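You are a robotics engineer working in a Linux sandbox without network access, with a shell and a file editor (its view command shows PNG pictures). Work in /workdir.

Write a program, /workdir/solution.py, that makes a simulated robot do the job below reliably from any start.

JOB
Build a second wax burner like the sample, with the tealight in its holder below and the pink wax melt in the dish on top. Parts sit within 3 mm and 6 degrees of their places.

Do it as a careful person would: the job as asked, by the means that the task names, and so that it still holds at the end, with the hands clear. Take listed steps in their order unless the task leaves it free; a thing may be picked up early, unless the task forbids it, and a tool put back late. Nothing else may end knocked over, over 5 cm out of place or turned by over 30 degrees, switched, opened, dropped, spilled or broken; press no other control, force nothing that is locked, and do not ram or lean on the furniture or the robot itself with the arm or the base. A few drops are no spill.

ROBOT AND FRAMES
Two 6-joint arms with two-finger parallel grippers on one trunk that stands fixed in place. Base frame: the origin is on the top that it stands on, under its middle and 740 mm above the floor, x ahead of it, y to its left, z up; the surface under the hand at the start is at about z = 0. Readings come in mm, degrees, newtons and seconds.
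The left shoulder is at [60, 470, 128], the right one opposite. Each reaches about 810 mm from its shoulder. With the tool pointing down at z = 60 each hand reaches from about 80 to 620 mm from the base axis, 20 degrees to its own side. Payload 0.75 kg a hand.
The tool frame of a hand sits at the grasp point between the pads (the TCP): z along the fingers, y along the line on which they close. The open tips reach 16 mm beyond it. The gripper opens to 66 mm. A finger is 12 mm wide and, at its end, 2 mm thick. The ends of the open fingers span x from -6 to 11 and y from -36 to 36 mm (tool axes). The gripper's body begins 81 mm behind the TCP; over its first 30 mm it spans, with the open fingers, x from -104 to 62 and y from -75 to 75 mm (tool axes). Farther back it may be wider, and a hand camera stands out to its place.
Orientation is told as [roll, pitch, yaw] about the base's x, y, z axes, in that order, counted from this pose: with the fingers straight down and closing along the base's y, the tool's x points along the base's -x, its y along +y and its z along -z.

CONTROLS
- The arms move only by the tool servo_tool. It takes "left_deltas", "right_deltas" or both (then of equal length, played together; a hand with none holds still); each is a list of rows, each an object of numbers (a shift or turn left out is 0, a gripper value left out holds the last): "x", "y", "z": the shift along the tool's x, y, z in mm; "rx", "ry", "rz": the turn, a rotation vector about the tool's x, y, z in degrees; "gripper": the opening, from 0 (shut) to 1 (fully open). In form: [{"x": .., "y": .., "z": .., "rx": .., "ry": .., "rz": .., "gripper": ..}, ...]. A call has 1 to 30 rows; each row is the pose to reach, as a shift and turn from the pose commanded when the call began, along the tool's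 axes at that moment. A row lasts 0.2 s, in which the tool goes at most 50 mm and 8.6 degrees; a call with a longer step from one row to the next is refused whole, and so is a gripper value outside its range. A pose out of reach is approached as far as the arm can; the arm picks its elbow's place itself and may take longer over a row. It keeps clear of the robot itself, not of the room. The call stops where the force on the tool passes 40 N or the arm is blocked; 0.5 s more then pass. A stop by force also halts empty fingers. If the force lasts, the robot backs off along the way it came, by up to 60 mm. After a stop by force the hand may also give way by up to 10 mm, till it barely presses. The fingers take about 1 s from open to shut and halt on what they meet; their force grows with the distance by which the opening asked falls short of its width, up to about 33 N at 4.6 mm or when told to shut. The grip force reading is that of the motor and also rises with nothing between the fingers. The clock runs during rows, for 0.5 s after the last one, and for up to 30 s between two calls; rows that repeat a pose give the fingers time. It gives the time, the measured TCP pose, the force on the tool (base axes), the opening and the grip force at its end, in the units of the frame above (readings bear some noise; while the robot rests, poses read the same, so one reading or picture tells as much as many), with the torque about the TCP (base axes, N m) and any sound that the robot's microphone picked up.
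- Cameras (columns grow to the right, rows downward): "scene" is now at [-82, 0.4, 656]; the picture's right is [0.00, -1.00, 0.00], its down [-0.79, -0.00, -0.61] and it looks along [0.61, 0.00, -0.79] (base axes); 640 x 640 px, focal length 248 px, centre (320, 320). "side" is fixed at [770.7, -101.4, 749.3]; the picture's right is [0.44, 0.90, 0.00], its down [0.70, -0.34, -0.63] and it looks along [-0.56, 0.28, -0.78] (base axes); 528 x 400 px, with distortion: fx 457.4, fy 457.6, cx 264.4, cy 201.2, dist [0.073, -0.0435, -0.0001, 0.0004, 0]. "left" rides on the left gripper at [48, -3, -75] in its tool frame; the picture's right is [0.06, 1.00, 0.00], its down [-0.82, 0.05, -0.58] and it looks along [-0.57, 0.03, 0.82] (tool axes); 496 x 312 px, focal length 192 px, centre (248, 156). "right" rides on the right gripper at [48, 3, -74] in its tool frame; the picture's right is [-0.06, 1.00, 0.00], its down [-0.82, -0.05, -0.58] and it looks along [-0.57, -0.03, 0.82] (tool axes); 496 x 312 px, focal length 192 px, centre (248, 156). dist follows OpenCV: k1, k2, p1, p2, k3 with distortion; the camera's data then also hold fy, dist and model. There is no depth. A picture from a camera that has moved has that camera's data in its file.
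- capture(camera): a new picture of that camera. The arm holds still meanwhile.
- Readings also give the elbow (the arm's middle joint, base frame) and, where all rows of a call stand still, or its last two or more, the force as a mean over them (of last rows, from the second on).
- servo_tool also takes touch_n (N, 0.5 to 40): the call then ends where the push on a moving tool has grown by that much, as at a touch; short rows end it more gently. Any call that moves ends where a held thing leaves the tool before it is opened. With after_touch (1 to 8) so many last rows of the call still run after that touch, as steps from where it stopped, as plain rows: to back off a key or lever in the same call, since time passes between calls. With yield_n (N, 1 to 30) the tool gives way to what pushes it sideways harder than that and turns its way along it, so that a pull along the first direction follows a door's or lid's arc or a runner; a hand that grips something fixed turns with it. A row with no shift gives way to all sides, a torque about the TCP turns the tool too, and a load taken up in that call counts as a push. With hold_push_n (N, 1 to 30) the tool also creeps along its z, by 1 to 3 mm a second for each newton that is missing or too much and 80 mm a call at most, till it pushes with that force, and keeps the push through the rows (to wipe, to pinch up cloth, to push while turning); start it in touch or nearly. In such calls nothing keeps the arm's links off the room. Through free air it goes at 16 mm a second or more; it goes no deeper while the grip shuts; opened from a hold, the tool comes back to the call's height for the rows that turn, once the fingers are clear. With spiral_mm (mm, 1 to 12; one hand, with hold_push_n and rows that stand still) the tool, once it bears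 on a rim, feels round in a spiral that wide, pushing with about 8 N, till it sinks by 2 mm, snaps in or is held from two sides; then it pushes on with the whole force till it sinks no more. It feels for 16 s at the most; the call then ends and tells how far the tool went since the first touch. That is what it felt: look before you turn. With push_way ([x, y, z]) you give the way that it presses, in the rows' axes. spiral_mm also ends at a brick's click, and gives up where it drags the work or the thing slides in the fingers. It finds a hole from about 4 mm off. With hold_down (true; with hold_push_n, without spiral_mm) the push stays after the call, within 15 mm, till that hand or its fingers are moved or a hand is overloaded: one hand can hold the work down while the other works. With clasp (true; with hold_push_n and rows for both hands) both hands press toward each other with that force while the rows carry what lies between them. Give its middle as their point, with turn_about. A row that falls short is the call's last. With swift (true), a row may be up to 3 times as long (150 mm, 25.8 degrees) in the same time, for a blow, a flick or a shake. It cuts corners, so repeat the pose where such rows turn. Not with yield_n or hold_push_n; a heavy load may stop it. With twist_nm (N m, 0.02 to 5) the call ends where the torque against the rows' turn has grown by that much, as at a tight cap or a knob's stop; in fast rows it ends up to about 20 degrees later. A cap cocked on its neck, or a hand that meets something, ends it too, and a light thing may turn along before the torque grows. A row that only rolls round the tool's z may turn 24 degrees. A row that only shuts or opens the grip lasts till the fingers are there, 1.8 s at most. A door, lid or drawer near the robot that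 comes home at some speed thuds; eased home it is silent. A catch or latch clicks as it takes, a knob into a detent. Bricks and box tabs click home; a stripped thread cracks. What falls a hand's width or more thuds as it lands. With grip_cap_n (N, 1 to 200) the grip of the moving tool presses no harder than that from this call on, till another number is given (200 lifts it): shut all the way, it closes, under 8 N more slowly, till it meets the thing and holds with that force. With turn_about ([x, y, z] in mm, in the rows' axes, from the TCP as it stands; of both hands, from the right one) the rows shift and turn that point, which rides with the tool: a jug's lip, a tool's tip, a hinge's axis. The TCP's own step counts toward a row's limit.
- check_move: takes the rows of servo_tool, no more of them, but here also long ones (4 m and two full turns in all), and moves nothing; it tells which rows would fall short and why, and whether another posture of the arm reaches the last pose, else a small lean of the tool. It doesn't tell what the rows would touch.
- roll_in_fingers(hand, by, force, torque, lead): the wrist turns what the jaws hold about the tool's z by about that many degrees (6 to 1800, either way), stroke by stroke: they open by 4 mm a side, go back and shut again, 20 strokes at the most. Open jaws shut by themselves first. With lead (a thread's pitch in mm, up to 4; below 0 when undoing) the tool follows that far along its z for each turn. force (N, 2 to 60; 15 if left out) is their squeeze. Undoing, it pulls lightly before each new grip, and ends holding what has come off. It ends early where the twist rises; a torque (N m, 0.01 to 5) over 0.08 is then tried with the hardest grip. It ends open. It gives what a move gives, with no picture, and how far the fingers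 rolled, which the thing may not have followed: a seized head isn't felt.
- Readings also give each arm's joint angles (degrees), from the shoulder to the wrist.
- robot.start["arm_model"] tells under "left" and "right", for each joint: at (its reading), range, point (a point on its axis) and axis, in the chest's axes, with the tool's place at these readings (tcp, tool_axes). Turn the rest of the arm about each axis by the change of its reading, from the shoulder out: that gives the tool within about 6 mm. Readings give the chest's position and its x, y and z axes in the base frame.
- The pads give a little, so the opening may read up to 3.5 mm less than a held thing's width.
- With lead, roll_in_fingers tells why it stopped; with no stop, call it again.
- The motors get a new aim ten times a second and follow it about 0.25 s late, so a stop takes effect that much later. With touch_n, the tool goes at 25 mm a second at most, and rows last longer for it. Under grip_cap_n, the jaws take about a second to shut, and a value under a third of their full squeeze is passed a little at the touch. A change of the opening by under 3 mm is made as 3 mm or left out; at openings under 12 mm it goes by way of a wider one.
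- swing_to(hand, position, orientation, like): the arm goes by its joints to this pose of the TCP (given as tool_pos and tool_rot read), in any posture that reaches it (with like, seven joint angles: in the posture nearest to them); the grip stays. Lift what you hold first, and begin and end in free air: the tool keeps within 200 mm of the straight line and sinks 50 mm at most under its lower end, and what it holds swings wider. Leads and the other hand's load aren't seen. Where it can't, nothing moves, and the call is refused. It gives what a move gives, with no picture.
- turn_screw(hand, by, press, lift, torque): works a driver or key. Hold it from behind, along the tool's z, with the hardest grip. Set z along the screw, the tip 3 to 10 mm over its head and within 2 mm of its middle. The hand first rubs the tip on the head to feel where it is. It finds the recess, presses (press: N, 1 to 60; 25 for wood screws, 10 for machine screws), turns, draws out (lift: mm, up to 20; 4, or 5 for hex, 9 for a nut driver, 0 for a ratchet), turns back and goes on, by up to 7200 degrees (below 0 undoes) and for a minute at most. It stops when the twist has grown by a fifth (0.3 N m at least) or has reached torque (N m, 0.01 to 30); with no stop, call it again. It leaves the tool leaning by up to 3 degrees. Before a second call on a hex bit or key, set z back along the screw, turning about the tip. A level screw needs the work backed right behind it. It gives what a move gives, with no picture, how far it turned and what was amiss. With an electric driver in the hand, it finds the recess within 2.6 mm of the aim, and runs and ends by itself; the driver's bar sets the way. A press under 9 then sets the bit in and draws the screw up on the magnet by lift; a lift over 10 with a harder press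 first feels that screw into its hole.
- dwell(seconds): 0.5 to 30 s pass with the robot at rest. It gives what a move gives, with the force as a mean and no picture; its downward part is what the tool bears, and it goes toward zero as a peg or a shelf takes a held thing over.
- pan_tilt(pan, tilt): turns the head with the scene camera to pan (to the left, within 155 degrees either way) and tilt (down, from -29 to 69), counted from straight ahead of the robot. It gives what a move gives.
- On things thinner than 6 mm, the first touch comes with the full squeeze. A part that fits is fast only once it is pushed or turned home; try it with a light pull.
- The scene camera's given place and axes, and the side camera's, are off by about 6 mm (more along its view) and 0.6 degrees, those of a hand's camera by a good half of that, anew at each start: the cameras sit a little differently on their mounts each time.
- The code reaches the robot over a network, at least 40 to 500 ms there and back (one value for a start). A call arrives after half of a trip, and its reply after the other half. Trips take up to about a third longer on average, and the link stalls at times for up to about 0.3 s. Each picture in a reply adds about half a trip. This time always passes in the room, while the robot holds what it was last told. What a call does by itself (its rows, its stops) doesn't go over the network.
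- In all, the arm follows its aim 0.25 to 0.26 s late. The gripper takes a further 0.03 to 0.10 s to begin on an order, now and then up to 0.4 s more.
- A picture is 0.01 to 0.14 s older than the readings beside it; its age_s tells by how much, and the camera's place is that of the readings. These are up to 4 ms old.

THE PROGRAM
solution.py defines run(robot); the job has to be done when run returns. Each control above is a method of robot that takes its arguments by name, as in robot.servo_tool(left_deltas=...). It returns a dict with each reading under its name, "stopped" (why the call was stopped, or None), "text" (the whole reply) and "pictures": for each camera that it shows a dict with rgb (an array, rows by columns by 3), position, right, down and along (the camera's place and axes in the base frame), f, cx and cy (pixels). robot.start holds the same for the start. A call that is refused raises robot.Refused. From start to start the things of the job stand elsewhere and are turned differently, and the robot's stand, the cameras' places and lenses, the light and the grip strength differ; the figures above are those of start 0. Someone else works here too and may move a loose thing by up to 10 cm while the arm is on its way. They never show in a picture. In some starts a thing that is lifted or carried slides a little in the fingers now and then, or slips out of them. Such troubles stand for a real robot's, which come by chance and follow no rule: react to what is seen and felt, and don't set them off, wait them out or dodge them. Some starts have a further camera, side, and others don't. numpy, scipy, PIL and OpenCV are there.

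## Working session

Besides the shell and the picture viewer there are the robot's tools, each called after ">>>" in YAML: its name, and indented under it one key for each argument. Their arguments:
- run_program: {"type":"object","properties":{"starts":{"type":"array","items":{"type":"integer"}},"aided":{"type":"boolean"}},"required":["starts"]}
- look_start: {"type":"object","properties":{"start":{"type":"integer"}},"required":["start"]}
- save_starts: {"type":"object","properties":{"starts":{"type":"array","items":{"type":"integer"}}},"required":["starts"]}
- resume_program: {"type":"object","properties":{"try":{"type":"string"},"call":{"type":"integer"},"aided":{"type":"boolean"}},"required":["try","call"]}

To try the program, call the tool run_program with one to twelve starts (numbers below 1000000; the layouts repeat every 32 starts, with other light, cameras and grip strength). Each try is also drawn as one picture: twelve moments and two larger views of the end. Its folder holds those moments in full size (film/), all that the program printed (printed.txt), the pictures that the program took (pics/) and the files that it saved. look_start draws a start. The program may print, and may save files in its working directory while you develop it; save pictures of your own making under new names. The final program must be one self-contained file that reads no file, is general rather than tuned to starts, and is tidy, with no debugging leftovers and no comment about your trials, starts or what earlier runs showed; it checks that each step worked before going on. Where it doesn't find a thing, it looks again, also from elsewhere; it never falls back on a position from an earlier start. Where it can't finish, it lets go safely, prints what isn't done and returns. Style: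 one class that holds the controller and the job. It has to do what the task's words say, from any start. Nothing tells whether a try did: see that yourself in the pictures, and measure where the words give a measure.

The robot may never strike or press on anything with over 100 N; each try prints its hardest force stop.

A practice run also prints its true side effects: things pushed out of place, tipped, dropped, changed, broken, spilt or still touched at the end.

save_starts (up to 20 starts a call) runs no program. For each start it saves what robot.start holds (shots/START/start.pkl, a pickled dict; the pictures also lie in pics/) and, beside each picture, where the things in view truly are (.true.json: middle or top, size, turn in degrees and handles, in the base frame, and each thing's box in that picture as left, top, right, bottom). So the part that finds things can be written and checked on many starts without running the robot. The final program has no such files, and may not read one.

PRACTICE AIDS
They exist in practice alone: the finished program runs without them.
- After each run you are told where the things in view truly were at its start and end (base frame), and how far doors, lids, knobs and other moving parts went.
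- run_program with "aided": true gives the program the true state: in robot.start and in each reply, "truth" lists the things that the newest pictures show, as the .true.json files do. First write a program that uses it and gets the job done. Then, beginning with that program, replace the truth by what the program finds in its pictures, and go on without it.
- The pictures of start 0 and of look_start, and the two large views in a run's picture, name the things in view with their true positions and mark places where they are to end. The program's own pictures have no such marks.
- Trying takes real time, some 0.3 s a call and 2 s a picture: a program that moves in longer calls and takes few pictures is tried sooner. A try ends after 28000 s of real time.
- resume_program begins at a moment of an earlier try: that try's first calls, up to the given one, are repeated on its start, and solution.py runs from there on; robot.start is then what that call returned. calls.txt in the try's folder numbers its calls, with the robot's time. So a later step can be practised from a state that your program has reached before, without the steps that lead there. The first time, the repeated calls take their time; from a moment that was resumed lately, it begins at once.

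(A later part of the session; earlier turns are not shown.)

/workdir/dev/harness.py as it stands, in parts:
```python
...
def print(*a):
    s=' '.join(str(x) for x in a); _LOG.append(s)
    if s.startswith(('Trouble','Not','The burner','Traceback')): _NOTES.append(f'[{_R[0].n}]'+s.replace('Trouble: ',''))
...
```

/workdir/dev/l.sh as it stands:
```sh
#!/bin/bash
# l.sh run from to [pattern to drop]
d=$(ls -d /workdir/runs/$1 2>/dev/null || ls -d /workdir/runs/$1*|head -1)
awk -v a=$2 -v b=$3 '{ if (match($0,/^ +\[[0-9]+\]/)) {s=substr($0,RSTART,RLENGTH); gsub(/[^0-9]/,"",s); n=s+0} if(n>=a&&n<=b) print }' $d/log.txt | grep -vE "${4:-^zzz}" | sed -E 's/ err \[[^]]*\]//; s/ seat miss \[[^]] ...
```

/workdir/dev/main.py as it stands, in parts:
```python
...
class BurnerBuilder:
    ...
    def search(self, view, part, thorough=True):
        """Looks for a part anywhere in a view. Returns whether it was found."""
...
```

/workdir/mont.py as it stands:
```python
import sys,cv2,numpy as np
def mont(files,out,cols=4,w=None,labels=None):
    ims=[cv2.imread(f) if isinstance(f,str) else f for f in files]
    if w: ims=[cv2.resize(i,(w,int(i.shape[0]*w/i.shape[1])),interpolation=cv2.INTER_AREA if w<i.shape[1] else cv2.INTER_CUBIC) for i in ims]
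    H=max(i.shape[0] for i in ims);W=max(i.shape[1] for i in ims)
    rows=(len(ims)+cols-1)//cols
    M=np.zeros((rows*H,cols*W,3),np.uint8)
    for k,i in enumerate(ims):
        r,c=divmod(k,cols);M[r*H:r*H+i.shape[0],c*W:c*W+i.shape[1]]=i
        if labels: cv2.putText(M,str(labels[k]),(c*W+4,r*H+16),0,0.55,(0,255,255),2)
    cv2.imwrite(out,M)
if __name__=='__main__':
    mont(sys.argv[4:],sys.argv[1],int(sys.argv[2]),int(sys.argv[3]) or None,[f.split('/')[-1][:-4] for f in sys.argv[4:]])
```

```bash
cd /workdir && W=210 dev/l.sh 020_start59 84 160 | head -150
```

```text
 [84] follow<line n=2 miss [-0.6 -0.2 2.7 0.1 0.2 0.] F [-1.4 -4.1 -0.8] w 12.0
 [85] follow<line n=2 miss [-1.6 0.3 -1.6 0.2 0.2 0.] F [1.2 1.4 -0.3] w 12.0
 [86] follow<line n=2 miss [-0.5 -0.4 -1.4 -0.2 0 0.] F [0. 1.1 -1.2] w 12.0
 [87] look right check_load tool [-4.4 82.3 102.9] w 12.0 corr [0 0.2 -0.2 0 0 -0.] hits 370/382 base:0.96/82 holder:1.00/110 tealight:1.00/67 leg 1:0.89/84
 leg 1 held [-4.5 0.3 -73.8] ax(-0.3,-0.2) at [-0.1 79.3 29.2] ax(-0.1,0.4) TRUE-est [-0.6 0.3 -1.7] tilt 0 base [-0.8 -0.1 0.]
 [88] follow<line n=7 miss [-1.1 1.9 3.3 0.2 0.2 0.] F [1.7 1.7 8.3] w 12.0
 [89] look right check_load tool [-5.5 83.5 89.4] w 12.0 corr [-0.9 -0.8 -0.7 0.5 0.1 0.1] hits 339/359 base:0.86/73 holder:1.00/110 tealight:1.00/67 leg 1:0.91/85
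 leg 1 held [-6. 0.3 -74.5] ax(1.3,-0.3) at [-0.4 81.2 14.8] ax(-1.1,0.1) TRUE-est [-0.6 0.7 0.7] tilt 1 base [0.2 0.2 1.]
 [90] grip 21 -> 20.8 force 0.1
 [91] follow<line n=4 miss [0.2 -0.6 -2.3 -0.2 -0.4 -0.] F [-0.1 -0.7 -1.8] w 20.8
 [92] follow<line n=7 miss [0.5 0.4 1.8 0 0 0.1] F [-0.6 -1. 0.3] w 20.8
 [93] grip 66 -> 66.0 force 0.1
 [94] look right judge tool [-4.6 83.3 162.5] w 66.0 corr [1.3 0.7 1.2 -0.6 0.1 0.] hits 561/562 base:1.00/90 holder:1.00/110 tealight:1.00/67 leg 1:0.99/94 ring:1.00/81
 leg 1 at [-0.2 80.4 15.1] ax(-0.0,0.1) TRUE-est [-0.6 0.5 0.4] tilt 0 base [-0.6 0.8 0.]
 search leg 1 True [-0.2 80.6 15.] ax(-0.0,0.0) 0.99/96 TRUE [-0.8 81. 67.] tilt 0
 judged leg 1 built
 plan leg 2 right cost 21 q [71.6 9.9 100.8 0.2 69.1 -19.] lean 0 spot None 2.0s
== leg 2 pick 94 164.0
 [95] follow<pass_over n=8 miss [-0.1 -0.7 0.8 0.4 0.2 0.2] F [0.9 -0.1 -0.8] w 33.0
 [96] look right pick tool [107.9 13.5 187.8] w 33.0 corr [-0.5 -0.4 0 0 -0.1 0.] hits 898/907 base:0.96/118 holder:0.98/110 tealight:0.97/64 leg 2:1.00/96 leg 3:1.00/96 ring:1.00/192
 leg 2 at [112.1 15.2 14.] ax(-0.1,-0.2) TRUE-est [0.5 0.9 -0.5] tilt 0 base [0.6 0.8 0.]
 [97] follow<line n=3 miss [0 0.7 -0.5 -0.1 0.2 -0.1] F [1.1 0.9 0.9] w 33.0
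 [98] look right pick tool [108.2 15.6 164.5] w 33.0 corr [-0.1 0.4 0 0.1 0 0.] hits 867/880 base:0.92/118 holder:1.00/91 tealight:0.97/64 leg 2:1.00/96 leg 3:0.99/96 ring:0.99/192
 leg 2 at [112. 15.1 14.] ax(-0.2,-0.2) TRUE-est [0.6 1. -0.5] tilt 0 base [0.5 0.7 0.]
 [99] follow<line n=6 miss [0.1 0.2 0.1 -0.1 0.1 -0.] F [-0.5 0.4 -0.2] w 33.0
 [100] look right pick tool [108.4 15. 109.] w 33.0 corr [0 -0.1 0 -0.1 0 -0.] hits 803/814 base:0.96/104 holder:1.00/76 tealight:0.98/64 leg 2:0.99/94 leg 3:0.99/68 ring:0.98/192
 leg 2 at [112. 15. 14.] ax(-0.2,-0.2) TRUE-est [0.7 1.1 -0.5] tilt 0 base [0.6 0.7 0.]
 [101] grip 0 -> 12.0 force 32.7
 !! 102 stopped in row 9 (right hand): the held thing left the tool; the commanded pose is now the measured one []
 [103] follow<line n=4 miss [0.8 -0.4 -2.6 -0.1 -0.5 -0.1] F [-0.1 0.5 0.6] w 0.0
 [104] grip 66 -> 65.6 force 0.2
 [104] follow<line n=7 miss [1.2 -1.2 27. -0.3 -0.4 -0.1] F [0. 0.6 -0.5] w 65.6
Trouble: the leg 2 slipped out of the fingers
== leg 2 find 104 183.0
 [105] follow<pass_over n=8 miss [-1.6 -0.9 1.5 0 0.3 0.5] F [0.8 1.1 -0.3] w 65.6
 [106] look right inspect tool [111.4 13.5 201.2] w 65.6 corr [-0.2 -0.5 -0.3 0.1 0.1 -0.1] hits 922/942 base:0.94/136 holder:0.95/110 tealight:0.97/64 leg 1:0.99/98 leg 3:1.00/97 ring:0.99/166
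 search leg 2 True [112.2 14.7 14.] ax(-0.1,-0.1) 1.00/97 TRUE [112.5 15.9 65.] tilt 0
 plan leg 2 right cost 22 q [71.4 9.8 100.9 0.5 69.2 -19.4] lean 0 spot None 3.1s
== leg 2 pick 106 185.8
 [107] follow<pass_over n=8 miss [0.3 1.3 -0.8 0.2 -0.1 -0.5] F [0. 2. -1.3] w 32.8
 [108] look right pick tool [109. 16. 186.4] w 32.8 corr [0.1 0.4 0.2 -0.1 -0.1 0.1] hits 881/901 base:0.91/119 holder:0.95/110 tealight:0.98/64 leg 2:1.00/95 leg 3:0.99/96 ring:0.99/192
 leg 2 at [112.3 15. 14.] ax(-0.1,-0.1) TRUE-est [0.3 1.1 -0.5] tilt 0 base [0.6 0.7 0.]
 [109] follow<line n=3 miss [-0.1 0.9 1.6 0.1 0.1 -0.1] F [0.6 1.7 -0.7] w 32.8
 [110] look right pick tool [108.7 15.5 166.7] w 32.8 corr [0.1 -0.1 0.1 0 0 0.] hits 873/881 base:0.96/118 holder:1.00/91 tealight:1.00/64 leg 2:1.00/96 leg 3:1.00/96 ring:0.98/192
 leg 2 at [112.3 15. 14.] ax(-0.2,-0.1) TRUE-est [0.4 1. -0.5] tilt 0 base [0.4 0.7 0.]
 [111] follow<line n=6 miss [0 0.4 0.8 -0.2 0.2 -0.2] F [0. 0.5 -0.2] w 32.8
 [112] look right pick tool [108.3 15.2 109.7] w 32.8 corr [-0.2 0 -0.1 0 0 0.1] hits 798/810 base:0.96/105 holder:1.00/76 tealight:0.98/63 leg 2:1.00/94 leg 3:0.97/70 ring:0.97/192
 leg 2 at [112.4 15.1 14.1] ax(-0.2,-0.2) TRUE-est [0.4 1. -0.6] tilt 0 base [0.4 0.7 0.]
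 [113] grip 0 -> 12.0 force 33.3
 [114] follow<line n=7 miss [0.9 -1.2 -0.6 -0.2 -0.1 0.] F [-0.3 1.1 -2.1] w 12.0
 [115] look right check_load tool [109.5 14.9 141.2] w 12.0 corr [0.1 0.4 0.1 0 0 -0.1] hits 564/576 base:0.95/38 holder:1.00/45 tealight:0.97/33 leg 2:0.98/82 leg 3:0.99/96 ring:0.96/139
 leg 2 held [-2.7 0.4 -95.5] ax(-0.5,-0.3) at [112.6 14.6 45.7] ax(0.3,0.2) TRUE-est [0.6 1.1 -0.2] tilt 1 base [0.4 0.7 0.]
== leg 2 put 115 201.6
 [116] follow<pass_over n=2 miss [1.9 -0.3 -1.6 -0.1 -0.2 -0.] F [-0.2 0.1 -1.2] w 12.0
Trouble: INJECT leg 2 at [115. 14. 62.]
 [117] grip 20 -> 19.8 force 0.1
 [119] follow<line n=4 miss [-0.9 0 0.3 -0.1 0.2 0.] F [0.7 1.9 0.6] w 19.8
 [120] grip 66 -> 66.0 force 0.1
Trouble: the leg 2 slipped out of the fingers
== leg 2 find 120 209.7
 [121] follow<pass_over n=8 miss [-0.6 -1.7 0.7 -0.1 0.2 0.2] F [0.5 1.1 0.4] w 66.0
 [122] look right inspect tool [113.8 12.6 200.2] w 66.0 corr [0.1 -0.3 -0.4 0.2 0.1 -0.] hits 948/963 base:0.96/137 holder:0.99/110 tealight:0.98/64 leg 1:0.99/98 leg 3:1.00/96 ring:0.99/168
 search leg 2 True [111.7 14.6 14.] ax(-0.0,-0.1) 0.99/96 TRUE [111.5 15.9 65.] tilt 0
 plan leg 2 right cost 22 q [71.4 9.8 100.8 0.6 69.2 -19.4] lean 0 spot None 2.0s
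== leg 2 pick 122 212.6
 [123] follow<pass_over n=8 miss [0.8 0.6 -0.5 0.1 -0.2 -0.2] F [-1.1 -0.8 -0.3] w 33.0
 [124] look right pick tool [108.7 14.7 186.9] w 33.0 corr [-0.2 -0.2 0.3 -0.2 0 0.1] hits 902/914 base:0.96/118 holder:0.97/110 tealight:0.97/65 leg 2:1.00/96 leg 3:0.99/96 ring:1.00/192
 leg 2 at [111.8 15. 14.] ax(-0.1,-0.2) TRUE-est [-0.1 1. -0.5] tilt 0 base [0.6 0.8 0.]
 [125] follow<line n=3 miss [0.5 0.6 0.4 -0.2 -0.3 -0.] F [-0.1 -1.7 -0.4] w 33.0
 [126] look right pick tool [107.6 15.5 165.3] w 33.0 corr [-0.8 0.3 0 0.1 0.2 -0.] hits 870/881 base:0.94/117 holder:0.99/92 tealight:0.97/65 leg 2:1.00/96 leg 3:1.00/96 ring:0.99/192
 leg 2 at [111.8 15.1 14.] ax(-0.2,-0.2) TRUE-est [-0.2 0.9 -0.5] tilt 0 base [0.4 0.7 0.]
 [127] follow<line n=6 miss [-0.6 0.3 0.7 0 0.3 0.] F [-0.1 -0.8 0.] w 33.0
 [128] look right pick tool [108.5 15. 109.6] w 33.0 corr [1. -0.2 0 0 -0.2 -0.1] hits 801/813 base:0.97/103 holder:1.00/76 tealight:0.98/64 leg 2:0.99/94 leg 3:1.00/68 ring:0.96/192
 leg 2 at [111.8 15. 14.1] ax(-0.3,-0.2) TRUE-est [-0.1 1.1 -0.6] tilt 0 base [0.5 0.8 0.]
 [129] grip 0 -> 12.0 force 33.3
 [130] follow<line n=7 miss [0.3 -0.3 -1.3 -0.2 -0.3 -0.1] F [-0.8 -0.2 -2.7] w 12.0
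 [131] look right check_load tool [109.2 14.5 140.5] w 12.0 corr [0. -0.2 0.1 -0.1 -0.1 -0.] hits 559/572 base:0.89/38 holder:1.00/43 tealight:1.00/31 leg 2:0.98/81 leg 3:1.00/96 ring:0.96/141
 leg 2 held [-2.7 0.1 -95.5] ax(-0.0,-0.1) at [112.9 14.1 45.1] ax(-0.6,0.2) TRUE-est [0.2 1.7 -0.6] tilt 0 base [0.3 0.7 0.]
== leg 2 put 131 228.3
 [132] follow<pass_over n=11 miss [-1.3 -0.6 -3.3 0.1 -0.3 0.4] F [0.3 -0.1 -0.4] w 12.0
 [133] look right check_load tool [-40.7 16.9 134.2] w 12.0 corr [0.3 -0.4 0.1 0.1 -0.1 -0.] hits 516/529 base:1.00/76 holder:1.00/110 tealight:1.00/60 leg 1:0.98/97 leg 2:0.86/81 ring:1.00/38
 leg 2 held [-2.4 -0.1 -96.4] ax(-0.3,0.2) at [-37.7 16.7 37.9] ax(-0.1,-0.4) TRUE-est [0.2 0.4 0.6] tilt 0 base [0. 0.9 0.]
 [134] follow<line n=2 miss [1.5 0.4 -3.4 -0.3 -0.6 -0.4] F [-0.3 -1.6 -2.3] w 12.0
 [135] follow<line n=2 miss [-0.8 2. -0.5 0.2 0.1 -0.2] F [0.7 5.5 0.5] w 12.0
 [136] follow<line n=2 miss [0.9 0.1 -1.8 0.1 -0.2 0.] F [1. 2. -1.7] w 12.0
 [137] look right check_load tool [-38.3 18.3 125.6] w 12.0 corr [-0.3 0.5 0 0.1 0.1 -0.] hits 518/529 base:1.00/70 holder:1.00/110 tealight:1.00/60 leg 1:0.99/97 leg 2:0.88/81 ring:1.00/43
 leg 2 held [-2.5 -0.2 -96.3] ax(-0.4,0.2) at [-35.2 17.7 29.3] ax(-0.1,-0.2) TRUE-est [-0.4 0.3 0.2] tilt 0 base [-0.4 0.8 0.]
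 [138] follow<line n=7 miss [-0.5 0.3 3.1 0.2 0.2 -0.1] F [0.3 1.3 0.4] w 12.0
 [139] look right check_load tool [-39.3 18.1 112.1] w 12.0 corr [0.1 -0.2 -0.2 -0.1 0 0.] hits 501/522 base:1.00/64 holder:1.00/110 tealight:1.00/60 leg 1:0.93/97 leg 2:0.83/81 ring:1.00/46
 leg 2 held [-2.3 -0.2 -96.3] ax(-0.4,0.2) at [-36.9 17.4 15.8] ax(0.3,-0.1) TRUE-est [0. 0.4 -0.3] tilt 0 base [-0.4 0.8 0.]
 [140] grip 21 -> 20.8 force 0.0
 [141] follow<line n=4 miss [0.5 -0.1 1.7 -0.1 -0.3 0.1] F [-0.8 0.8 -2.1] w 20.8
 [142] follow<line n=7 miss [1. -1.1 6.9 0.1 0.4 0.1] F [-0.9 -7.1 -3.] w 20.8
 [143] grip 66 -> 66.0 force 0.1
 [144] look right judge tool [-37.8 17.4 196.7] w 66.0 corr [0. 0.4 0.6 0 -0.1 0.] hits 755/755 base:1.00/74 holder:1.00/110 tealight:1.00/60 leg 1:1.00/96 leg 2:1.00/96 ring:1.00/192
 leg 2 at [-36.5 17.3 15.1] ax(-0.3,0.0) TRUE-est [0.1 0.4 0.4] tilt 0 base [-0.6 0.7 0.]
 search leg 2 True [-36.7 17.3 15.] ax(-0.0,-0.0) 1.00/96 TRUE [-36.6 17.7 67.] tilt 0
 judged leg 2 built
 plan leg 3 right cost 1 q [78.7 9.4 105.9 0.3 64.5 3.1] lean 0 spot None 0.8s
== leg 3 pick 144 248.5
 [145] follow<pass_over n=9 miss [0.2 0.7 1.5 0.1 0.6 -0.3] F [-0.7 0.3 -0.4] w 33.0
 [146] look right pick tool [108.3 -34.5 166.8] w 33.0 corr [-0.1 -0.5 -0.8 0.1 0 -0.] hits 768/785 base:0.89/81 holder:1.00/59 tealight:1.00/48 leg 2:0.94/98 leg 3:1.00/96 ring:0.99/162
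 leg 3 at [111.9 -35.2 14.] ax(-0.1,-0.2) TRUE-est [0.4 1.3 -0.5] tilt 0 base [0.4 0.8 0.]
 [147] follow<line n=3 miss [0.1 0.1 -0.6 0.1 0.1 -0.2] F [0. 0.8 0.5] w 33.0
 [148] look right pick tool [108.4 -34.5 143.5] w 33.0 corr [0 0.2 0 0. 0 0.1] hits 746/765 base:0.88/82 holder:1.00/54 tealight:1.00/48 leg 2:0.97/98 leg 3:0.99/94 ring:0.98/157
 leg 3 at [112. -35.2 14.] ax(-0.1,-0.3) TRUE-est [0.4 1.3 -0.5] tilt 0 base [0.5 0.7 0.]
 [149] follow<line n=6 miss [1. -0.1 -0.1 -0.1 -0.3 -0.2] F [0.1 -0.2 0.5] w 33.0
 [150] look right pick tool [109.7 -34.5 88.] w 33.0 corr [0.3 0.2 0.1 -0.2 0 0.] hits 593/624 base:0.85/73 holder:1.00/48 tealight:0.98/47 leg 2:1.00/57 leg 3:0.89/95 ring:0.94/141
 leg 3 at [112. -35.1 14.] ax(-0.1,-0.1) TRUE-est [0.4 1.1 -0.5] tilt 0 base [0.8 0.5 0.]
 [151] grip 0 -> 11.6 force 33.1
 [152] follow<line n=7 miss [1.6 -0.2 -1.2 0.1 -0.2 0.1] F [-0.5 0.1 -3.1] w 11.6
 [153] look right check_load tool [110.3 -35.1 118.7] w 11.6 corr [-0.5 -0.3 -0.1 0.1 0 -0.] hits 495/536 base:0.81/26 holder:1.00/27 leg 2:0.97/98 leg 3:0.66/80 ring:0.95/120
 leg 3 held [-2.5 0.1 -75.2] ax(1.1,0.2) at [113.4 -35.6 43.6] ax(-1.6,-0.1) TRUE-est [0.4 1.6 -30.] tilt 0 base [0.9 0.8 0.]
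== leg 3 put 153 262.9
 [154] follow<pass_over n=6 miss [2.8 -12.1 0.8 -1. -0.8 0.9] F [-5.8 -7.1 2.7] w 11.6
 [155] look right check_load tool [36.3 6.2 118.4] w 11.6 corr [-0.9 0.2 0.4 0.2 0.2 -0.2] hits 126/369 base:0.13/70 leg 2:0.58/52 leg 3:0.63/83 ring:0.55/53
 leg 3 held [-4.6 0.6 -72.3] ax(0.2,0.5) at [39.9 3.6 46.1] ax(0.2,0.3) TRUE-est [64.1 -35.3 -31.6] tilt 12 base [1.9 -0.2 0.]
 search base False 0.13/70 TRUE [0.7 38. 18.] tilt 0
Trouble: the base is not where it was
== base find 155 265.9
 [156] follow<pass_over n=28 miss [5.7 1.7 -0.7 0.4 1.1 -0.8] F [-0.7 0.3 -1.5] w 11.6
 search base False 0.13/70 TRUE [-0.4 39. 18.] tilt 0
 search base False 0.13/70 TRUE [-0.4 39. 18.] tilt 0
 search base False 0.13/70 TRUE [-0.4 39. 18.] tilt 0
```

View /workdir/runs/020_start59/film.png

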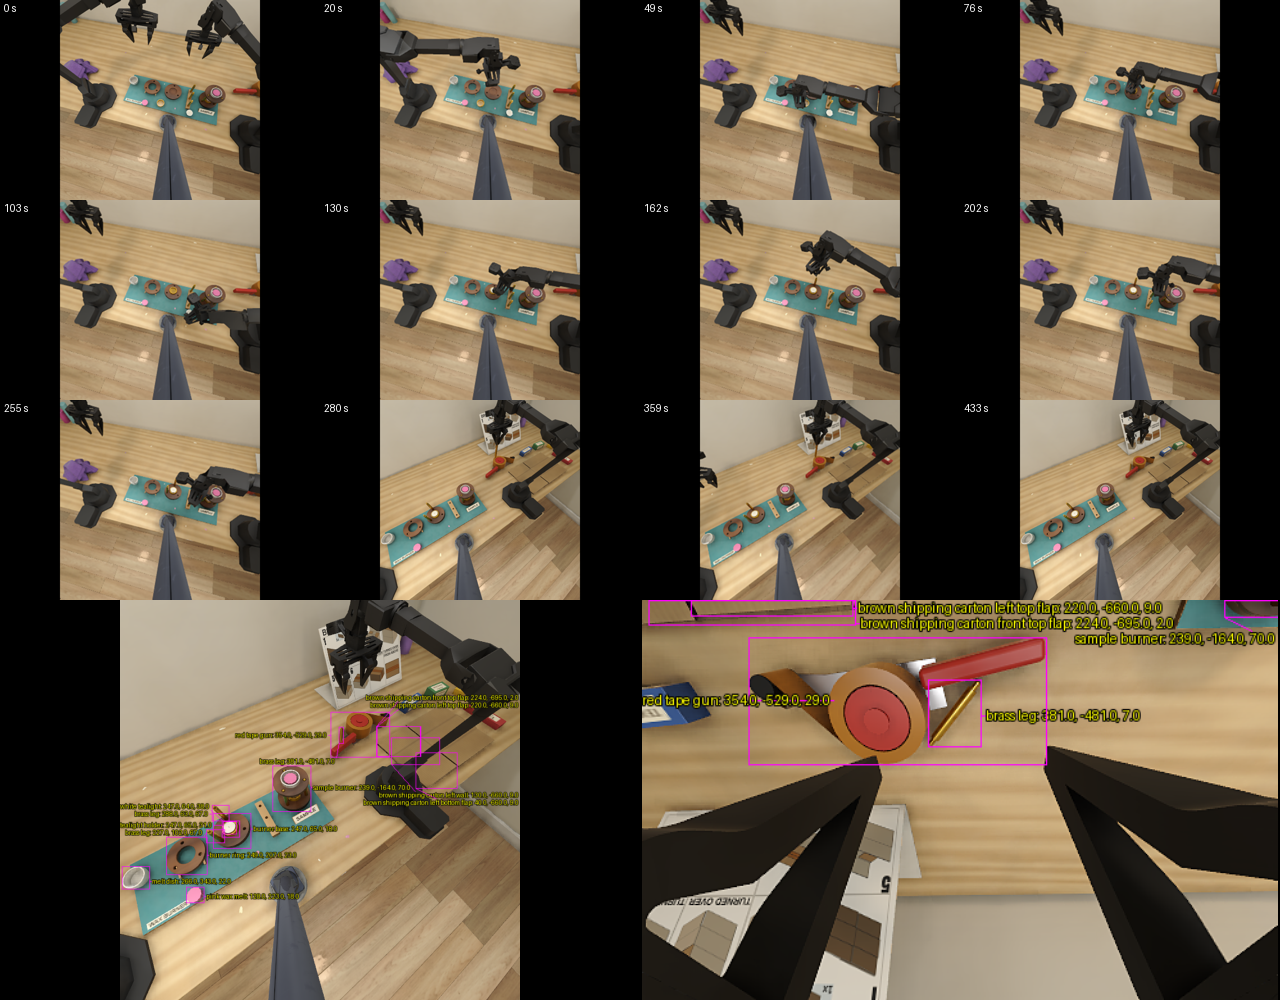

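```bash
cd /workdir/dev && cat m.py; python3 m.py 020_start59 150 153; grep -n "TRUE-est" ../runs/0{16,17,18,19,20}_start*/log.txt | grep held | python3 -c "
import sys,re
import numpy as np
for l in sys.stdin:
    m=re.search(r'TRUE-est \[([^]]*)\] tilt (\S+)',l); v=np.array(m.group(1).split(),float)
    if np.abs(v).max()>4: print(l.split('log.txt')[0][8:],l.split(':')[1],re.sub(' +',' ',l.split(':',2)[2])[:12],v,m.group(2))
"
```

```text
# usage: m.py run n1 n2 ... [-c x,y,w,h] [-r] [-k cols] [-w width]  -> pics/z.png
import sys,glob,cv2; sys.path.insert(0,'/workdir')
from mont import mont
a=sys.argv[1:]; o={}
for k in ('-c','-k','-w'):
    if k in a: i=a.index(k); o[k]=a[i+1]; del a[i:i+2]
raw='-r' in a
if raw: a.remove('-r')
ims=[];lab=[]
for n in a:
    if not n.isdigit() or len(ims)==0 and 'd' not in o: o['d']=sorted(glob.glob(f'/workdir/runs/{n}*'))[0]; continue
    d=o['d']; n=int(n)
    if raw:
        f=[x for x in glob.glob(f'{d}/pics/{n:03d}_*.png')][0]; im=cv2.resize(cv2.imread(f),None,fx=2,fy=2,interpolation=cv2.INTER_CUBIC)
    else: im=cv2.imread(f'{d}/L{n:03d}.jpg')
    if '-c' in o: x,y,w,h=[2*int(v) for v in o['-c'].split(',')]; im=im[y:y+h,x:x+w]
    ims.append(im); lab.append(n)
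mont(ims,'/workdir/pics/z.png',int(o.get('-k',3)),int(o.get('-w',520)),lab)
016_start15/ 443  melt held [ [-0.3 -0.7  5.8] 17
016_start15/ 446  melt held [ [-0.9 -0.3  5. ] 18
016_start16/ 307  melt held [ [-5.4 -1.1 -0.8] 1
016_start16/ 312  melt held [ [-5.6 -2.6 -0.8] 1
016_start16/ 315  melt held [ [-6.6 -2.3 -1.2] 0
016_start16/ 341  melt held [ [-6.5 -1.4  0.2] 0
016_start21/ 380  melt held [ [-2.3 -0.7  5.2] 12
016_start22/ 58  holder held [ 1.7 -1.8  5.2] 23
016_start22/ 61  holder held [ 2.3 -2.3  4.8] 21
016_start23/ 46  holder held [ 0.9 -0.5  4.4] 18
016_start23/ 49  holder held [ 1.1 -0.9  5.2] 19
016_start24/ 431  melt held [ [ 0.2 -1.   4.6] 21
016_start24/ 438  melt held [ [-0.2 -1.2  4.2] 21
017_start0/ 336  melt held [ [-2.7 -4.2 -1.8] 0
017_start12/ 168  leg 1 held  [  0.1  -1.6 -16.7] 0
017_start12/ 172  leg 1 held  [  0.2  -0.4 -17. ] 1
017_start12/ 177  leg 1 held  [-1.1 -1.6 -5.3] 2
017_start2/ 44  holder held [-1.5 -1.1 -5.8] 1
017_start30/ 98  tealight he [-4.9 -1.3  5.1] 9
017_start30/ 141  leg 1 held  [ 3.8 -1.3  6.8] 2
017_start30/ 144  leg 1 held  [ 4.8 -1.7  9.6] 6
017_start30/ 148  leg 1 held  [ 4.5 -1.3  8.4] 3
017_start30/ 151  leg 1 held  [ 4.2 -1.8  8.1] 3
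018_start32/ 325  melt held [ [-4.8 -1.5 -0.1] 1
018_start32/ 330  melt held [ [-4.8 -1.6 -0.2] 0
018_start32/ 333  melt held [ [-4.5 -1.1  0.3] 0
018_start40/ 281  dish held [ [-4.4 -1.4 -0.9] 2
018_start40/ 284  dish held [ [-4.9 -1.5 -0.5] 1
018_start40/ 287  dish held [ [-6.  -1.2 -1.4] 1
018_start42/ 323  melt held [ [-4.6  0.5 -0. ] 1
018_start42/ 328  melt held [ [-5.5 -0.3 -0.2] 1
018_start42/ 331  melt held [ [-6.3 -1.3 -0.3] 1
018_start42/ 356  melt held [ [-5.5 -0.9  0.2] 0
018_start45/ 374  melt held [ [-4.4 -1.1 -0.9] 0
019_start51/ 241  leg 3 held  [-2.9 -0.2  6.5] 1
019_start51/ 245  leg 3 held  [-3.2 -1.4  9.5] 2
019_start51/ 249  leg 3 held  [-2.7 -1.4  8.6] 1
019_start51/ 252  leg 3 held  [-2.6 -0.9  9.3] 1
019_start62/ 391  leg 3 held  [ 0.8  0.8 -5.3] 101
019_start86/ 243  leg 1 held  [-4.7 -0.4 -5.6] 109
020_start39/ 135  tealight he [-4.4 -1.1  3.5] 2
020_start59/ 249  leg 3 held  [  0.4   1.6 -30. ] 0
020_start59/ 253  leg 3 held  [ 64.1 -35.3 -31.6] 12
020_start88/ 118  leg 1 held  [0.3 1.2 5.1] 1
020_start88/ 121  leg 1 held  [0.2 0.8 4.5] 1
```

View /workdir/pics/z.png

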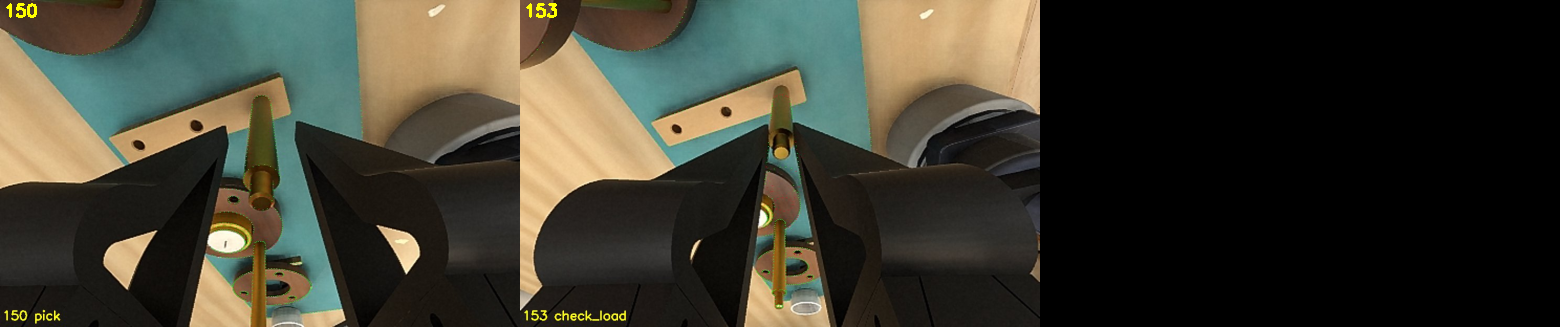

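```bash
cd /workdir && cat src/b_vision.py
```

```text
# ---------------------------------------------------------------- pictures

def camera_pose(picture):
    pose = frame(picture['position'])
    axes = np.array([picture['right'], picture['down'], picture['along']]).T
    pose[:3, :3] = Rotation.from_matrix(axes).as_matrix()
    return pose


def make_view(picture, tool, mount, doubt, width=None, cast=None):
    """A picture with the pose of what carries the camera and the covariance of that pose.
    For a hand's camera, width is the opening, and the fingers are masked."""
    rgb = np.array(picture['rgb'], np.float32)
    view = Record(rgb=rgb, f=picture['f'], centre=np.array([picture['cx'], picture['cy']]) - 0.5,
                  tool=tool, mount=mount, doubt=doubt, width=width, cast=cast, tints=None,
                  masked=np.ones(rgb.shape[:2], np.uint8))
    view.masked[3:-3, 3:-3] = 0
    for side in (-1, 1) if width is not None else ():
        corners = finger_outline(width, side)
        corners = np.vstack([corners[:4], corners[3:] + [0, 120 * side, 0], corners[4:]])
        polygon = [project(view, carry(tool, corners))[0].round().astype(np.int32)]
        cv2.fillPoly(view.masked, polygon, 2)
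        cv2.polylines(view.masked, polygon, True, 2, 5)
    return view


def eye_of(view):
    return (view.tool @ view.mount)[:3, 3]


def pose_in(view, body):
    return view.tool @ body.pose if body.held else body.pose


def project(view, points):
    """Pixels of the points, and the points in the camera's frame."""
    local = carry(inverse(view.tool @ view.mount), points)
    return local[..., :2] / np.maximum(local[..., 2:], 5) * view.f + view.centre, local


def sample(image, pixels, outside=0, method=cv2.INTER_LINEAR):
    grid = np.clip(pixels, -99, 9999).astype(np.float32).reshape(len(pixels), -1, 2)
    values = cv2.remap(image, grid, None, method, borderValue=outside)
    return values.reshape(pixels.shape[:-1] + image.shape[2:])


def in_sight(view, points):
    """Whether the points lie in the picture and not behind a finger."""
    pixels, local = project(view, points)
    masked = sample(view.masked, pixels, 1, cv2.INTER_NEAREST)
    clear = masked == 0
    if view.width is not None:
        held = carry(inverse(view.tool), points)
        clear |= (masked == 2) & (np.abs(held[..., 1]) < view.width / 2 + 2) & (held[..., 2] < 10)
    return clear & (local[..., 2] > 20)


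def hues(view, cast=(0, 0)):
    """How much more red and blue than green each pixel has, and how light it is."""
    smooth = cv2.GaussianBlur(view.rgb, (0, 0), 0.6)
    red, green, blue = np.log(smooth + 10).transpose(2, 0, 1)
    return red - green - cast[0], blue - green - cast[1], smooth.max(2)


def colour_cast(view):
    """How far a camera shifts red and blue, judged by the table's hue."""
    red, blue, light = hues(view)
    table = (np.abs(red - 0.17) < 0.13) & (np.abs(blue + 0.33) < 0.2) & (light > 130)
    if table.sum() < 2000:
        return 0, 0
    return np.median(red[table]) - 0.17, np.median(blue[table]) + 0.3


def tints(view):
    """For each colour, how well each pixel fits it."""
    if view.tints is None:
        red, blue, light = hues(view, view.cast or colour_cast(view))
        brass = ramp(blue, -0.52, -0.75) * ramp(red + 0.45 * blue, 0.15, 0.05) * ramp(light, 35, 60)
        view.tints = {
            'table': ramp(np.abs(red - 0.17), 0.16, 0.1) * ramp(np.abs(blue + 0.3), 0.2, 0.12),
            'teal': ramp(red, -0.1, -0.22) * ramp(light, 30, 60),
            'pink': ramp(red, 0.12, 0.25) * ramp(blue, -0.03, 0.08) * ramp(light, 60, 110),
            'gold': ramp(blue, -0.36, -0.55) * ramp(red, 0.5, 0.4) * ramp(light, 70, 110),
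            'brass': cv2.morphologyEx(brass, cv2.MORPH_CLOSE, np.ones((7, 7))),
            'wood': ramp(red, 0.2, 0.29) * ramp(blue, 0.05, -0.03) * ramp(blue, -0.6, -0.45),
            'white': (ramp(blue, -0.25, -0.15) * ramp(red, -0.17, -0.08) * ramp(red, 0.24, 0.16)
                      * ramp(light, 70, 110))}
    return view.tints


def visible_edges(view, bodies, screens):
    """The bodies' edge samples that neither they nor the screens hide, and whose each is."""
    eye = eye_of(view)
    rows, owners = [], []
    for index, body in enumerate(bodies):
        pose = pose_in(view, body)
        own = outline(body.shape, carry(inverse(pose), eye))
        own[:, :9] = (own[:, :9].reshape(-1, 3) @ pose[:3, :3].T).reshape(-1, 9)
        own[:, :3] += pose[:3, 3]
        rows.append(own)
        owners += [index] * len(own)
    rows, owners = np.vstack(rows), np.array(owners)
    keep = in_sight(view, rows[:, :3])
    keep &= (rows[:, 6:9] * unit(eye - rows[:, :3])).sum(1) > rows[:, 12]
    rows, owners = rows[keep], owners[keep]
    for index, body in enumerate([*bodies, *screens]):
        margin = np.where(owners == index, -0.4, 1.2)
        keep = ~hidden(body.shape, pose_in(view, body), rows[:, :3], eye, margin)
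        rows, owners = rows[keep], owners[keep]
    return rows, owners


def edge_motion(view, bodies, rows, owners):
    """Pixels and normals of edge samples, and how far each moves along its normal as
    the camera is nudged (first six columns) and the bodies are nudged and swell (seven each)."""
    points = rows[:, :3]
    pixels, local = project(view, points)
    along = unit(project(view, points + 0.1 * rows[:, 3:6])[0] - pixels)
    normals = along[:, ::-1] * [1, -1]
    outward = ((project(view, points + 0.1 * rows[:, 6:9])[0] - pixels) * normals).sum(1) / 0.1
    normals *= np.sign(outward)[:, None]
    pull = np.c_[normals, -(normals * local[:, :2]).sum(1) / local[:, 2]] * view.f / local[:, 2:]
    pull = pull @ (view.tool @ view.mount)[:3, :3].T
    motion = np.zeros((len(rows), 6 + 7 * len(bodies)))
    for index, body in enumerate(bodies):
        own = owners == index
        twist = np.radians(np.cross(points[own] - pose_in(view, body)[:3, 3], pull[own]))
        axes = view.tool[:3, :3] if body.held else np.eye(3)
        motion[own, 7 * index + 6:7 * index + 13] = np.c_[pull[own] @ axes, twist @ axes,
                                                          np.abs(outward[own])]
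        if not body.held:
            twist = np.radians(np.cross(points[own] - view.tool[:3, 3], pull[own]))
            motion[own, :6] = -np.c_[pull[own], twist]
    return pixels, normals, motion


def edge_candidates(view, pixels, normals, cues, reach):
    """Offsets and strengths of the steps in colour across each edge sample."""
    offsets = np.arange(-reach - 1.25, reach + 1.3, 0.5)
    lines = pixels[:, None] + normals[:, None] * offsets[:, None]
    colours = sample(view.rgb, lines, method=cv2.INTER_CUBIC)
    steps = colours[:, :-3] - colours[:, 3:]
    slope = np.where(cues.any(1)[:, None], (steps * cues[:, None]).sum(2), length(steps) - 4)
    before, peak, after = slope[:, :-2], slope[:, 1:-1], slope[:, 2:]
    between = 0.25 * (before - after) / np.minimum(before - 2 * peak + after, -1e-3)
    strength = np.maximum(peak - 4, 0) / (np.abs(peak) + 20) * (peak >= before) * (peak > after)
    masked = sample(view.masked, lines, 1, cv2.INTER_NEAREST)[:, 2:-3]
    strength *= (masked == 0) | (masked == masked[:, masked.shape[1] // 2, None])
    return offsets[2:-3] + 0.25 + np.clip(between, -0.25, 0.25), strength


def joint_doubt(view, bodies, sway):
    """The covariance of all that is fitted. Sway is the doubt about x, y and turn
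    that the built-in bodies share."""
    spreads = np.zeros((len(bodies), 7))
    for own, body in zip(spreads, bodies):
        own[5:] = (0, 0.1) if body.held else (body.shape.spin, body.shape.swell)
        own[:6] += 0 if body.spread is None else body.spread
    doubt = np.diag(np.r_[np.zeros(6), spreads.ravel()] ** 2 + 1e-6)
    doubt[:6, :6] += view.doubt
    shared = np.zeros((len(doubt), 3))
    built = [index for index, body in enumerate(bodies) if body.built]
    for index in built:
        x, y = np.radians((bodies[index].pose - bodies[built[0]].pose)[:2, 3])
        shared[7 * index + np.array([6, 7, 11])] = [[1, 0, -y], [0, 1, x], [0, 0, 1]]
    return doubt + (shared * sway) @ (shared * sway).T


def fit(view, bodies, screens=(), breadth=0.8, sway=(1, 1, 0.7)):
    """Moves copies of the view and the bodies, within their doubt, till the bodies' edges
    lie on the picture's. Each body gets the count of its visible samples (seen) and the
    share of them that met an edge (match). What is held keeps the swell that it had."""
    start, starts = view.tool, [body.pose for body in bodies]
    view, bodies = copy(view), [copy(body) for body in bodies]
    prior = joint_doubt(view, bodies, sway)
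    stiffness = np.linalg.inv(prior)
    state, information = np.zeros(len(prior)), stiffness
    swells = np.array([body.swell * body.held for body in bodies])
    for stage in breadth * np.array([1, 0.4, 0.16, 0.06, 0.02]):
        rows, owners = visible_edges(view, bodies, screens)
        met = np.zeros(len(rows), bool)
        if not len(rows):
            break
        rows[:, :3] += rows[:, 6:9] * (swells + state[12::7])[owners, None]
        pixels, normals, motion = edge_motion(view, bodies, rows, owners)
        blur = np.minimum(stage * np.sqrt(((motion @ prior) * motion).sum(1)), 14)
        offsets, strength = edge_candidates(view, pixels, normals, rows[:, 9:12],
                                            np.ceil(2.5 * blur.max() + 2))
        step = np.zeros(len(state))
        for share in (1, 0.8, 0.63, 0.5):
            variance = (share * blur) ** 2 + 0.7
            apart = offsets - (motion @ step)[:, None]
            votes = strength * np.exp(-apart ** 2 / (2 * variance[:, None]))
            total = votes.sum(1) + 1e-9
            weighted = motion.T * total / (total + 0.08) / variance
            information = weighted @ motion + stiffness
            step = np.linalg.solve(
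                information, weighted @ ((votes * offsets).sum(1) / total) - stiffness @ state)
        met = (strength * (np.abs(apart) < 1.1)).max(1) > 0.1
        state += step
        view.tool = nudge(start, state[:6])
        for body, pose, own in zip(bodies, starts, state[6:].reshape(-1, 7)):
            body.pose = nudge(pose, own[:6])
            body.swell = body.swell if body.held else own[6]
    view.doubt = np.linalg.inv(information)[:6, :6]
    view.hits, view.samples = met.sum(), len(met)
    for index, body in enumerate(bodies):
        body.seen = (owners == index).sum()
        body.match = met[owners == index].sum() / max(body.seen, 1)
    return view, bodies


def best_fit(view, bodies, screens):
    """The best of several fits that begin at different places and search more or less widely."""
    best = fit(view, bodies, screens)
    still = np.zeros(6)
    tries = [(still, 0.3, 1, 0), (still, 2.5, 1, 0), (still, 0.8, 5, 0)]
    tries += [(1.2 * side * step, 0.5, 1, 0) for step in np.linalg.cholesky(view.doubt).T
              for side in (-1, 1) if length(step[:3]) + 3 * length(step[3:]) > 2]
    if any(body.shape.spin and body.seen for body in best[1]):
        tries += [(still, 0.5, 1, spin) for spin in (1.1, -1.1)]
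    for step, breadth, sway, spin in tries:
        start, spun = copy(view), [copy(body) for body in bodies]
        start.tool = nudge(view.tool, step)
        for body in spun:
            body.pose = body.pose @ frame(turn=UP * spin * body.shape.spin)
        other = fit(start, spun, screens, breadth, sway)
        if other[0].hits > 1.015 * best[0].hits + 3:
            best = other
    return best


def mount_error(picture, mount, width):
    """How far a hand's camera sits from its given place, by the outline of the fingers."""
    view = make_view(picture, mount, np.eye(4), np.diag(np.square([3.5, 3, 4.5, 0.3, 0.3, 0.3])))
    view.rgb = np.maximum(view.rgb, 50)
    return gap(mount, best_fit(view, [thing('fingers', fingers(width), np.eye(4))], [])[0].tool)


def ground_grid(corner, size, cell, height):
    x, y = np.meshgrid(*(c + np.arange(0, s, cell) for c, s in zip(corner, size)), indexing='ij')
    return np.stack([x, y, np.full_like(x, height)], -1)


def board_guesses(view):
    """Poses of the board that would explain the large teal patches of a view."""
    cell = 3.0
    grid = ground_grid((-300, -800), (1200, 1600), cell, BOARD_TOP)
    teal = (sample(tints(view)['teal'], project(view, grid)[0]) > 0.5) & in_sight(view, grid)
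    teal = cv2.morphologyEx(teal.astype(np.uint8), cv2.MORPH_OPEN, np.ones((3, 3)))
    count, labels = cv2.connectedComponents(cv2.dilate(teal, np.ones((9, 9))))
    for label in range(1, count):
        points = grid[(labels == label) & (teal > 0)][:, :2].astype(np.float32)
        if len(points) * cell ** 2 > 20000:
            centre, size, yaw = cv2.minAreaRect(points)
            yaw += 90 * (size[1] > size[0])
            spare = (2 * BOARD_HALF[0] - max(size)) / 2
            for flip, shift in product((0, 180), (0, spare, -spare) if abs(spare) > 10 else (0,)):
                yield frame((*centre, 0), (0, 0, yaw + flip)) @ frame((shift, 0, 0))


def blobs(view, form, count):
    """Points where a patch of the shape's colour and size shows, the likeliest first.
    The holder may glare and show little colour, so for it a round outline counts as well."""
    cell = 2.0
    grid = ground_grid((-560, -360), (1060, 720), cell, form.height + BOARD_TOP / 2)
    shown = in_sight(view, grid).astype(np.float32)
    colour = sample(tints(view)[form.tint], project(view, grid)[0]) * shown
    span = np.arange(-(form.radius + 12) // cell, (form.radius + 12) // cell + 1) * cell
    span -= span.mean()
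    radius = np.hypot(span[:, None], span)

    def mean_over(inner, outer):
        kernel = ((radius >= inner) & (radius <= outer)).astype(np.float32)
        area = np.maximum(cv2.filter2D(shown, -1, kernel), 0.7 * kernel.sum())
        return cv2.filter2D(colour, -1, kernel) / area

    response = (mean_over(*form.face) + mean_over(0.75 * form.radius, form.radius)
                - 1.2 * mean_over(form.radius + 4, form.radius + 11))
    if form is HOLDER:
        colours = cv2.GaussianBlur(sample(view.rgb, project(view, grid)[0]), (0, 0), 0.7)
        down, across = np.gradient(colours, axis=(0, 1))
        slant = shown * ((across + 1j * down) ** 2).sum(2) / ((across ** 2 + down ** 2).sum(2) + 60)
        rim = np.exp(2j * np.arctan2(span[:, None], span)) * (abs(radius - form.radius + 1) < cell)
        rim /= np.abs(rim).sum()
        roundness = cv2.filter2D(slant.real, -1, rim.real) + cv2.filter2D(slant.imag, -1, rim.imag)
        response += np.maximum(roundness - 0.2, 0)
    for _ in range(count):
        best = np.unravel_index(response.argmax(), response.shape)
        if response[best] < 0.25:
            return
        yield grid[best]
        response[length(grid - grid[best]) < form.radius] = 0


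def rods(view, known):
    """Middles and turns of a leg that would explain the brass which known bodies do not:
    for each of the largest patches, standing, and the likeliest for several tilts."""
    eye, brass = eye_of(view), tints(view)['brass'] * (view.masked == 0)
    rows, columns = np.nonzero(brass > 0.25)
    rays = np.c_[(np.c_[columns, rows] - view.centre) / view.f, np.ones(len(rows))]
    rays = rays @ (view.tool @ view.mount)[:3, :3].T
    feet = eye + rays * eye[2] / np.maximum(-rays[:, 2:], 0.05)
    far = length(feet - eye)
    free = (np.abs(feet[:, :2]) < BOARD_HALF + [160, 320]).all(1) & (far < 2 * eye[2])
    for body in known:
        if body.shape.tint in ('brass', 'gold'):
            free &= ~hidden(body.shape, pose_in(view, body), feet, eye, 0.012 * eye[2])
    brass[rows[~free], columns[~free]] = 0
    labels = cv2.connectedComponents((brass > 0.25).astype(np.uint8))[1][rows, columns]
    sizes = np.bincount(labels, free, 1)
    for label in np.argsort(-sizes)[:min((sizes > 12).sum(), 4)]:
        patch = np.flatnonzero(labels == label)
        top = feet[patch[far[patch] >= np.quantile(far[patch], 0.85)]].mean(0)
        top = eye + (top - eye) * (1 - (BOARD_TOP + LEG.height) / eye[2])
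        yield top - UP * LEG.height / 2, frame()
        for tilt in (45, 65, 78, 90, 102, 115, 135):
            turns = np.array([tipped(tilt, bearing) for bearing in range(0, 180, 5)])
            height = 20 + 50 * abs(turns[0, 2, 2])
            middles = eye + (feet[patch[::len(patch) // 300 + 1]] - eye) * (1 - height / eye[2])
            marks = turns[:, None, :3, 2] * np.arange(-63, 64, 6)[:, None]
            pixels = project(view, middles[:, None, None] + marks)[0]
            response = sample(brass, pixels) @ np.r_[-1, -1, np.ones(18), -1, -1]
            spot, turn = np.unravel_index(response.argmax(), response.shape)
            if response[spot, turn] > 6:
                for shift in (0, 8, -8) if tilt == 90 else (0,):
                    yield middles[spot] + shift * turns[turn, :3, 2], turns[turn]


def colour_share(view, body, screens):
    """How much of a body's top, or of a leg's shaft, has the body's colour where in sight.
    Metal mirrors other things, so less will do for it."""
    form, pose = body.shape, pose_in(view, body)
    if form is LEG:
        marks = np.outer(np.arange(14, 92, 2), UP)
    else:
        radii = np.linspace(*form.face, 5)[1:]
        marks = np.vstack([spokes(16) * radius + UP * form.height for radius in radii])
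    points = carry(pose, marks)
    shown = in_sight(view, points)
    for screen in screens:
        shown &= ~hidden(screen.shape, pose_in(view, screen), points, eye_of(view), 1)
    colour = sample(tints(view)[form.tint], project(view, points)[0])
    share = (colour * shown).sum() / max(shown.sum(), 20)
    return min(share * {'brass': 2, 'gold': 3}.get(form.tint, 1), 1)


def bare(view, spot, radius):
    """Whether a view shows nothing but table and board round a spot."""
    points = spot + np.vstack([spokes(24) * r for r in np.linspace(5, radius, 8)])
    ground = np.maximum(tints(view)['table'], tints(view)['teal'])
    return sample(ground, project(view, points)[0]).mean() > 0.85
```

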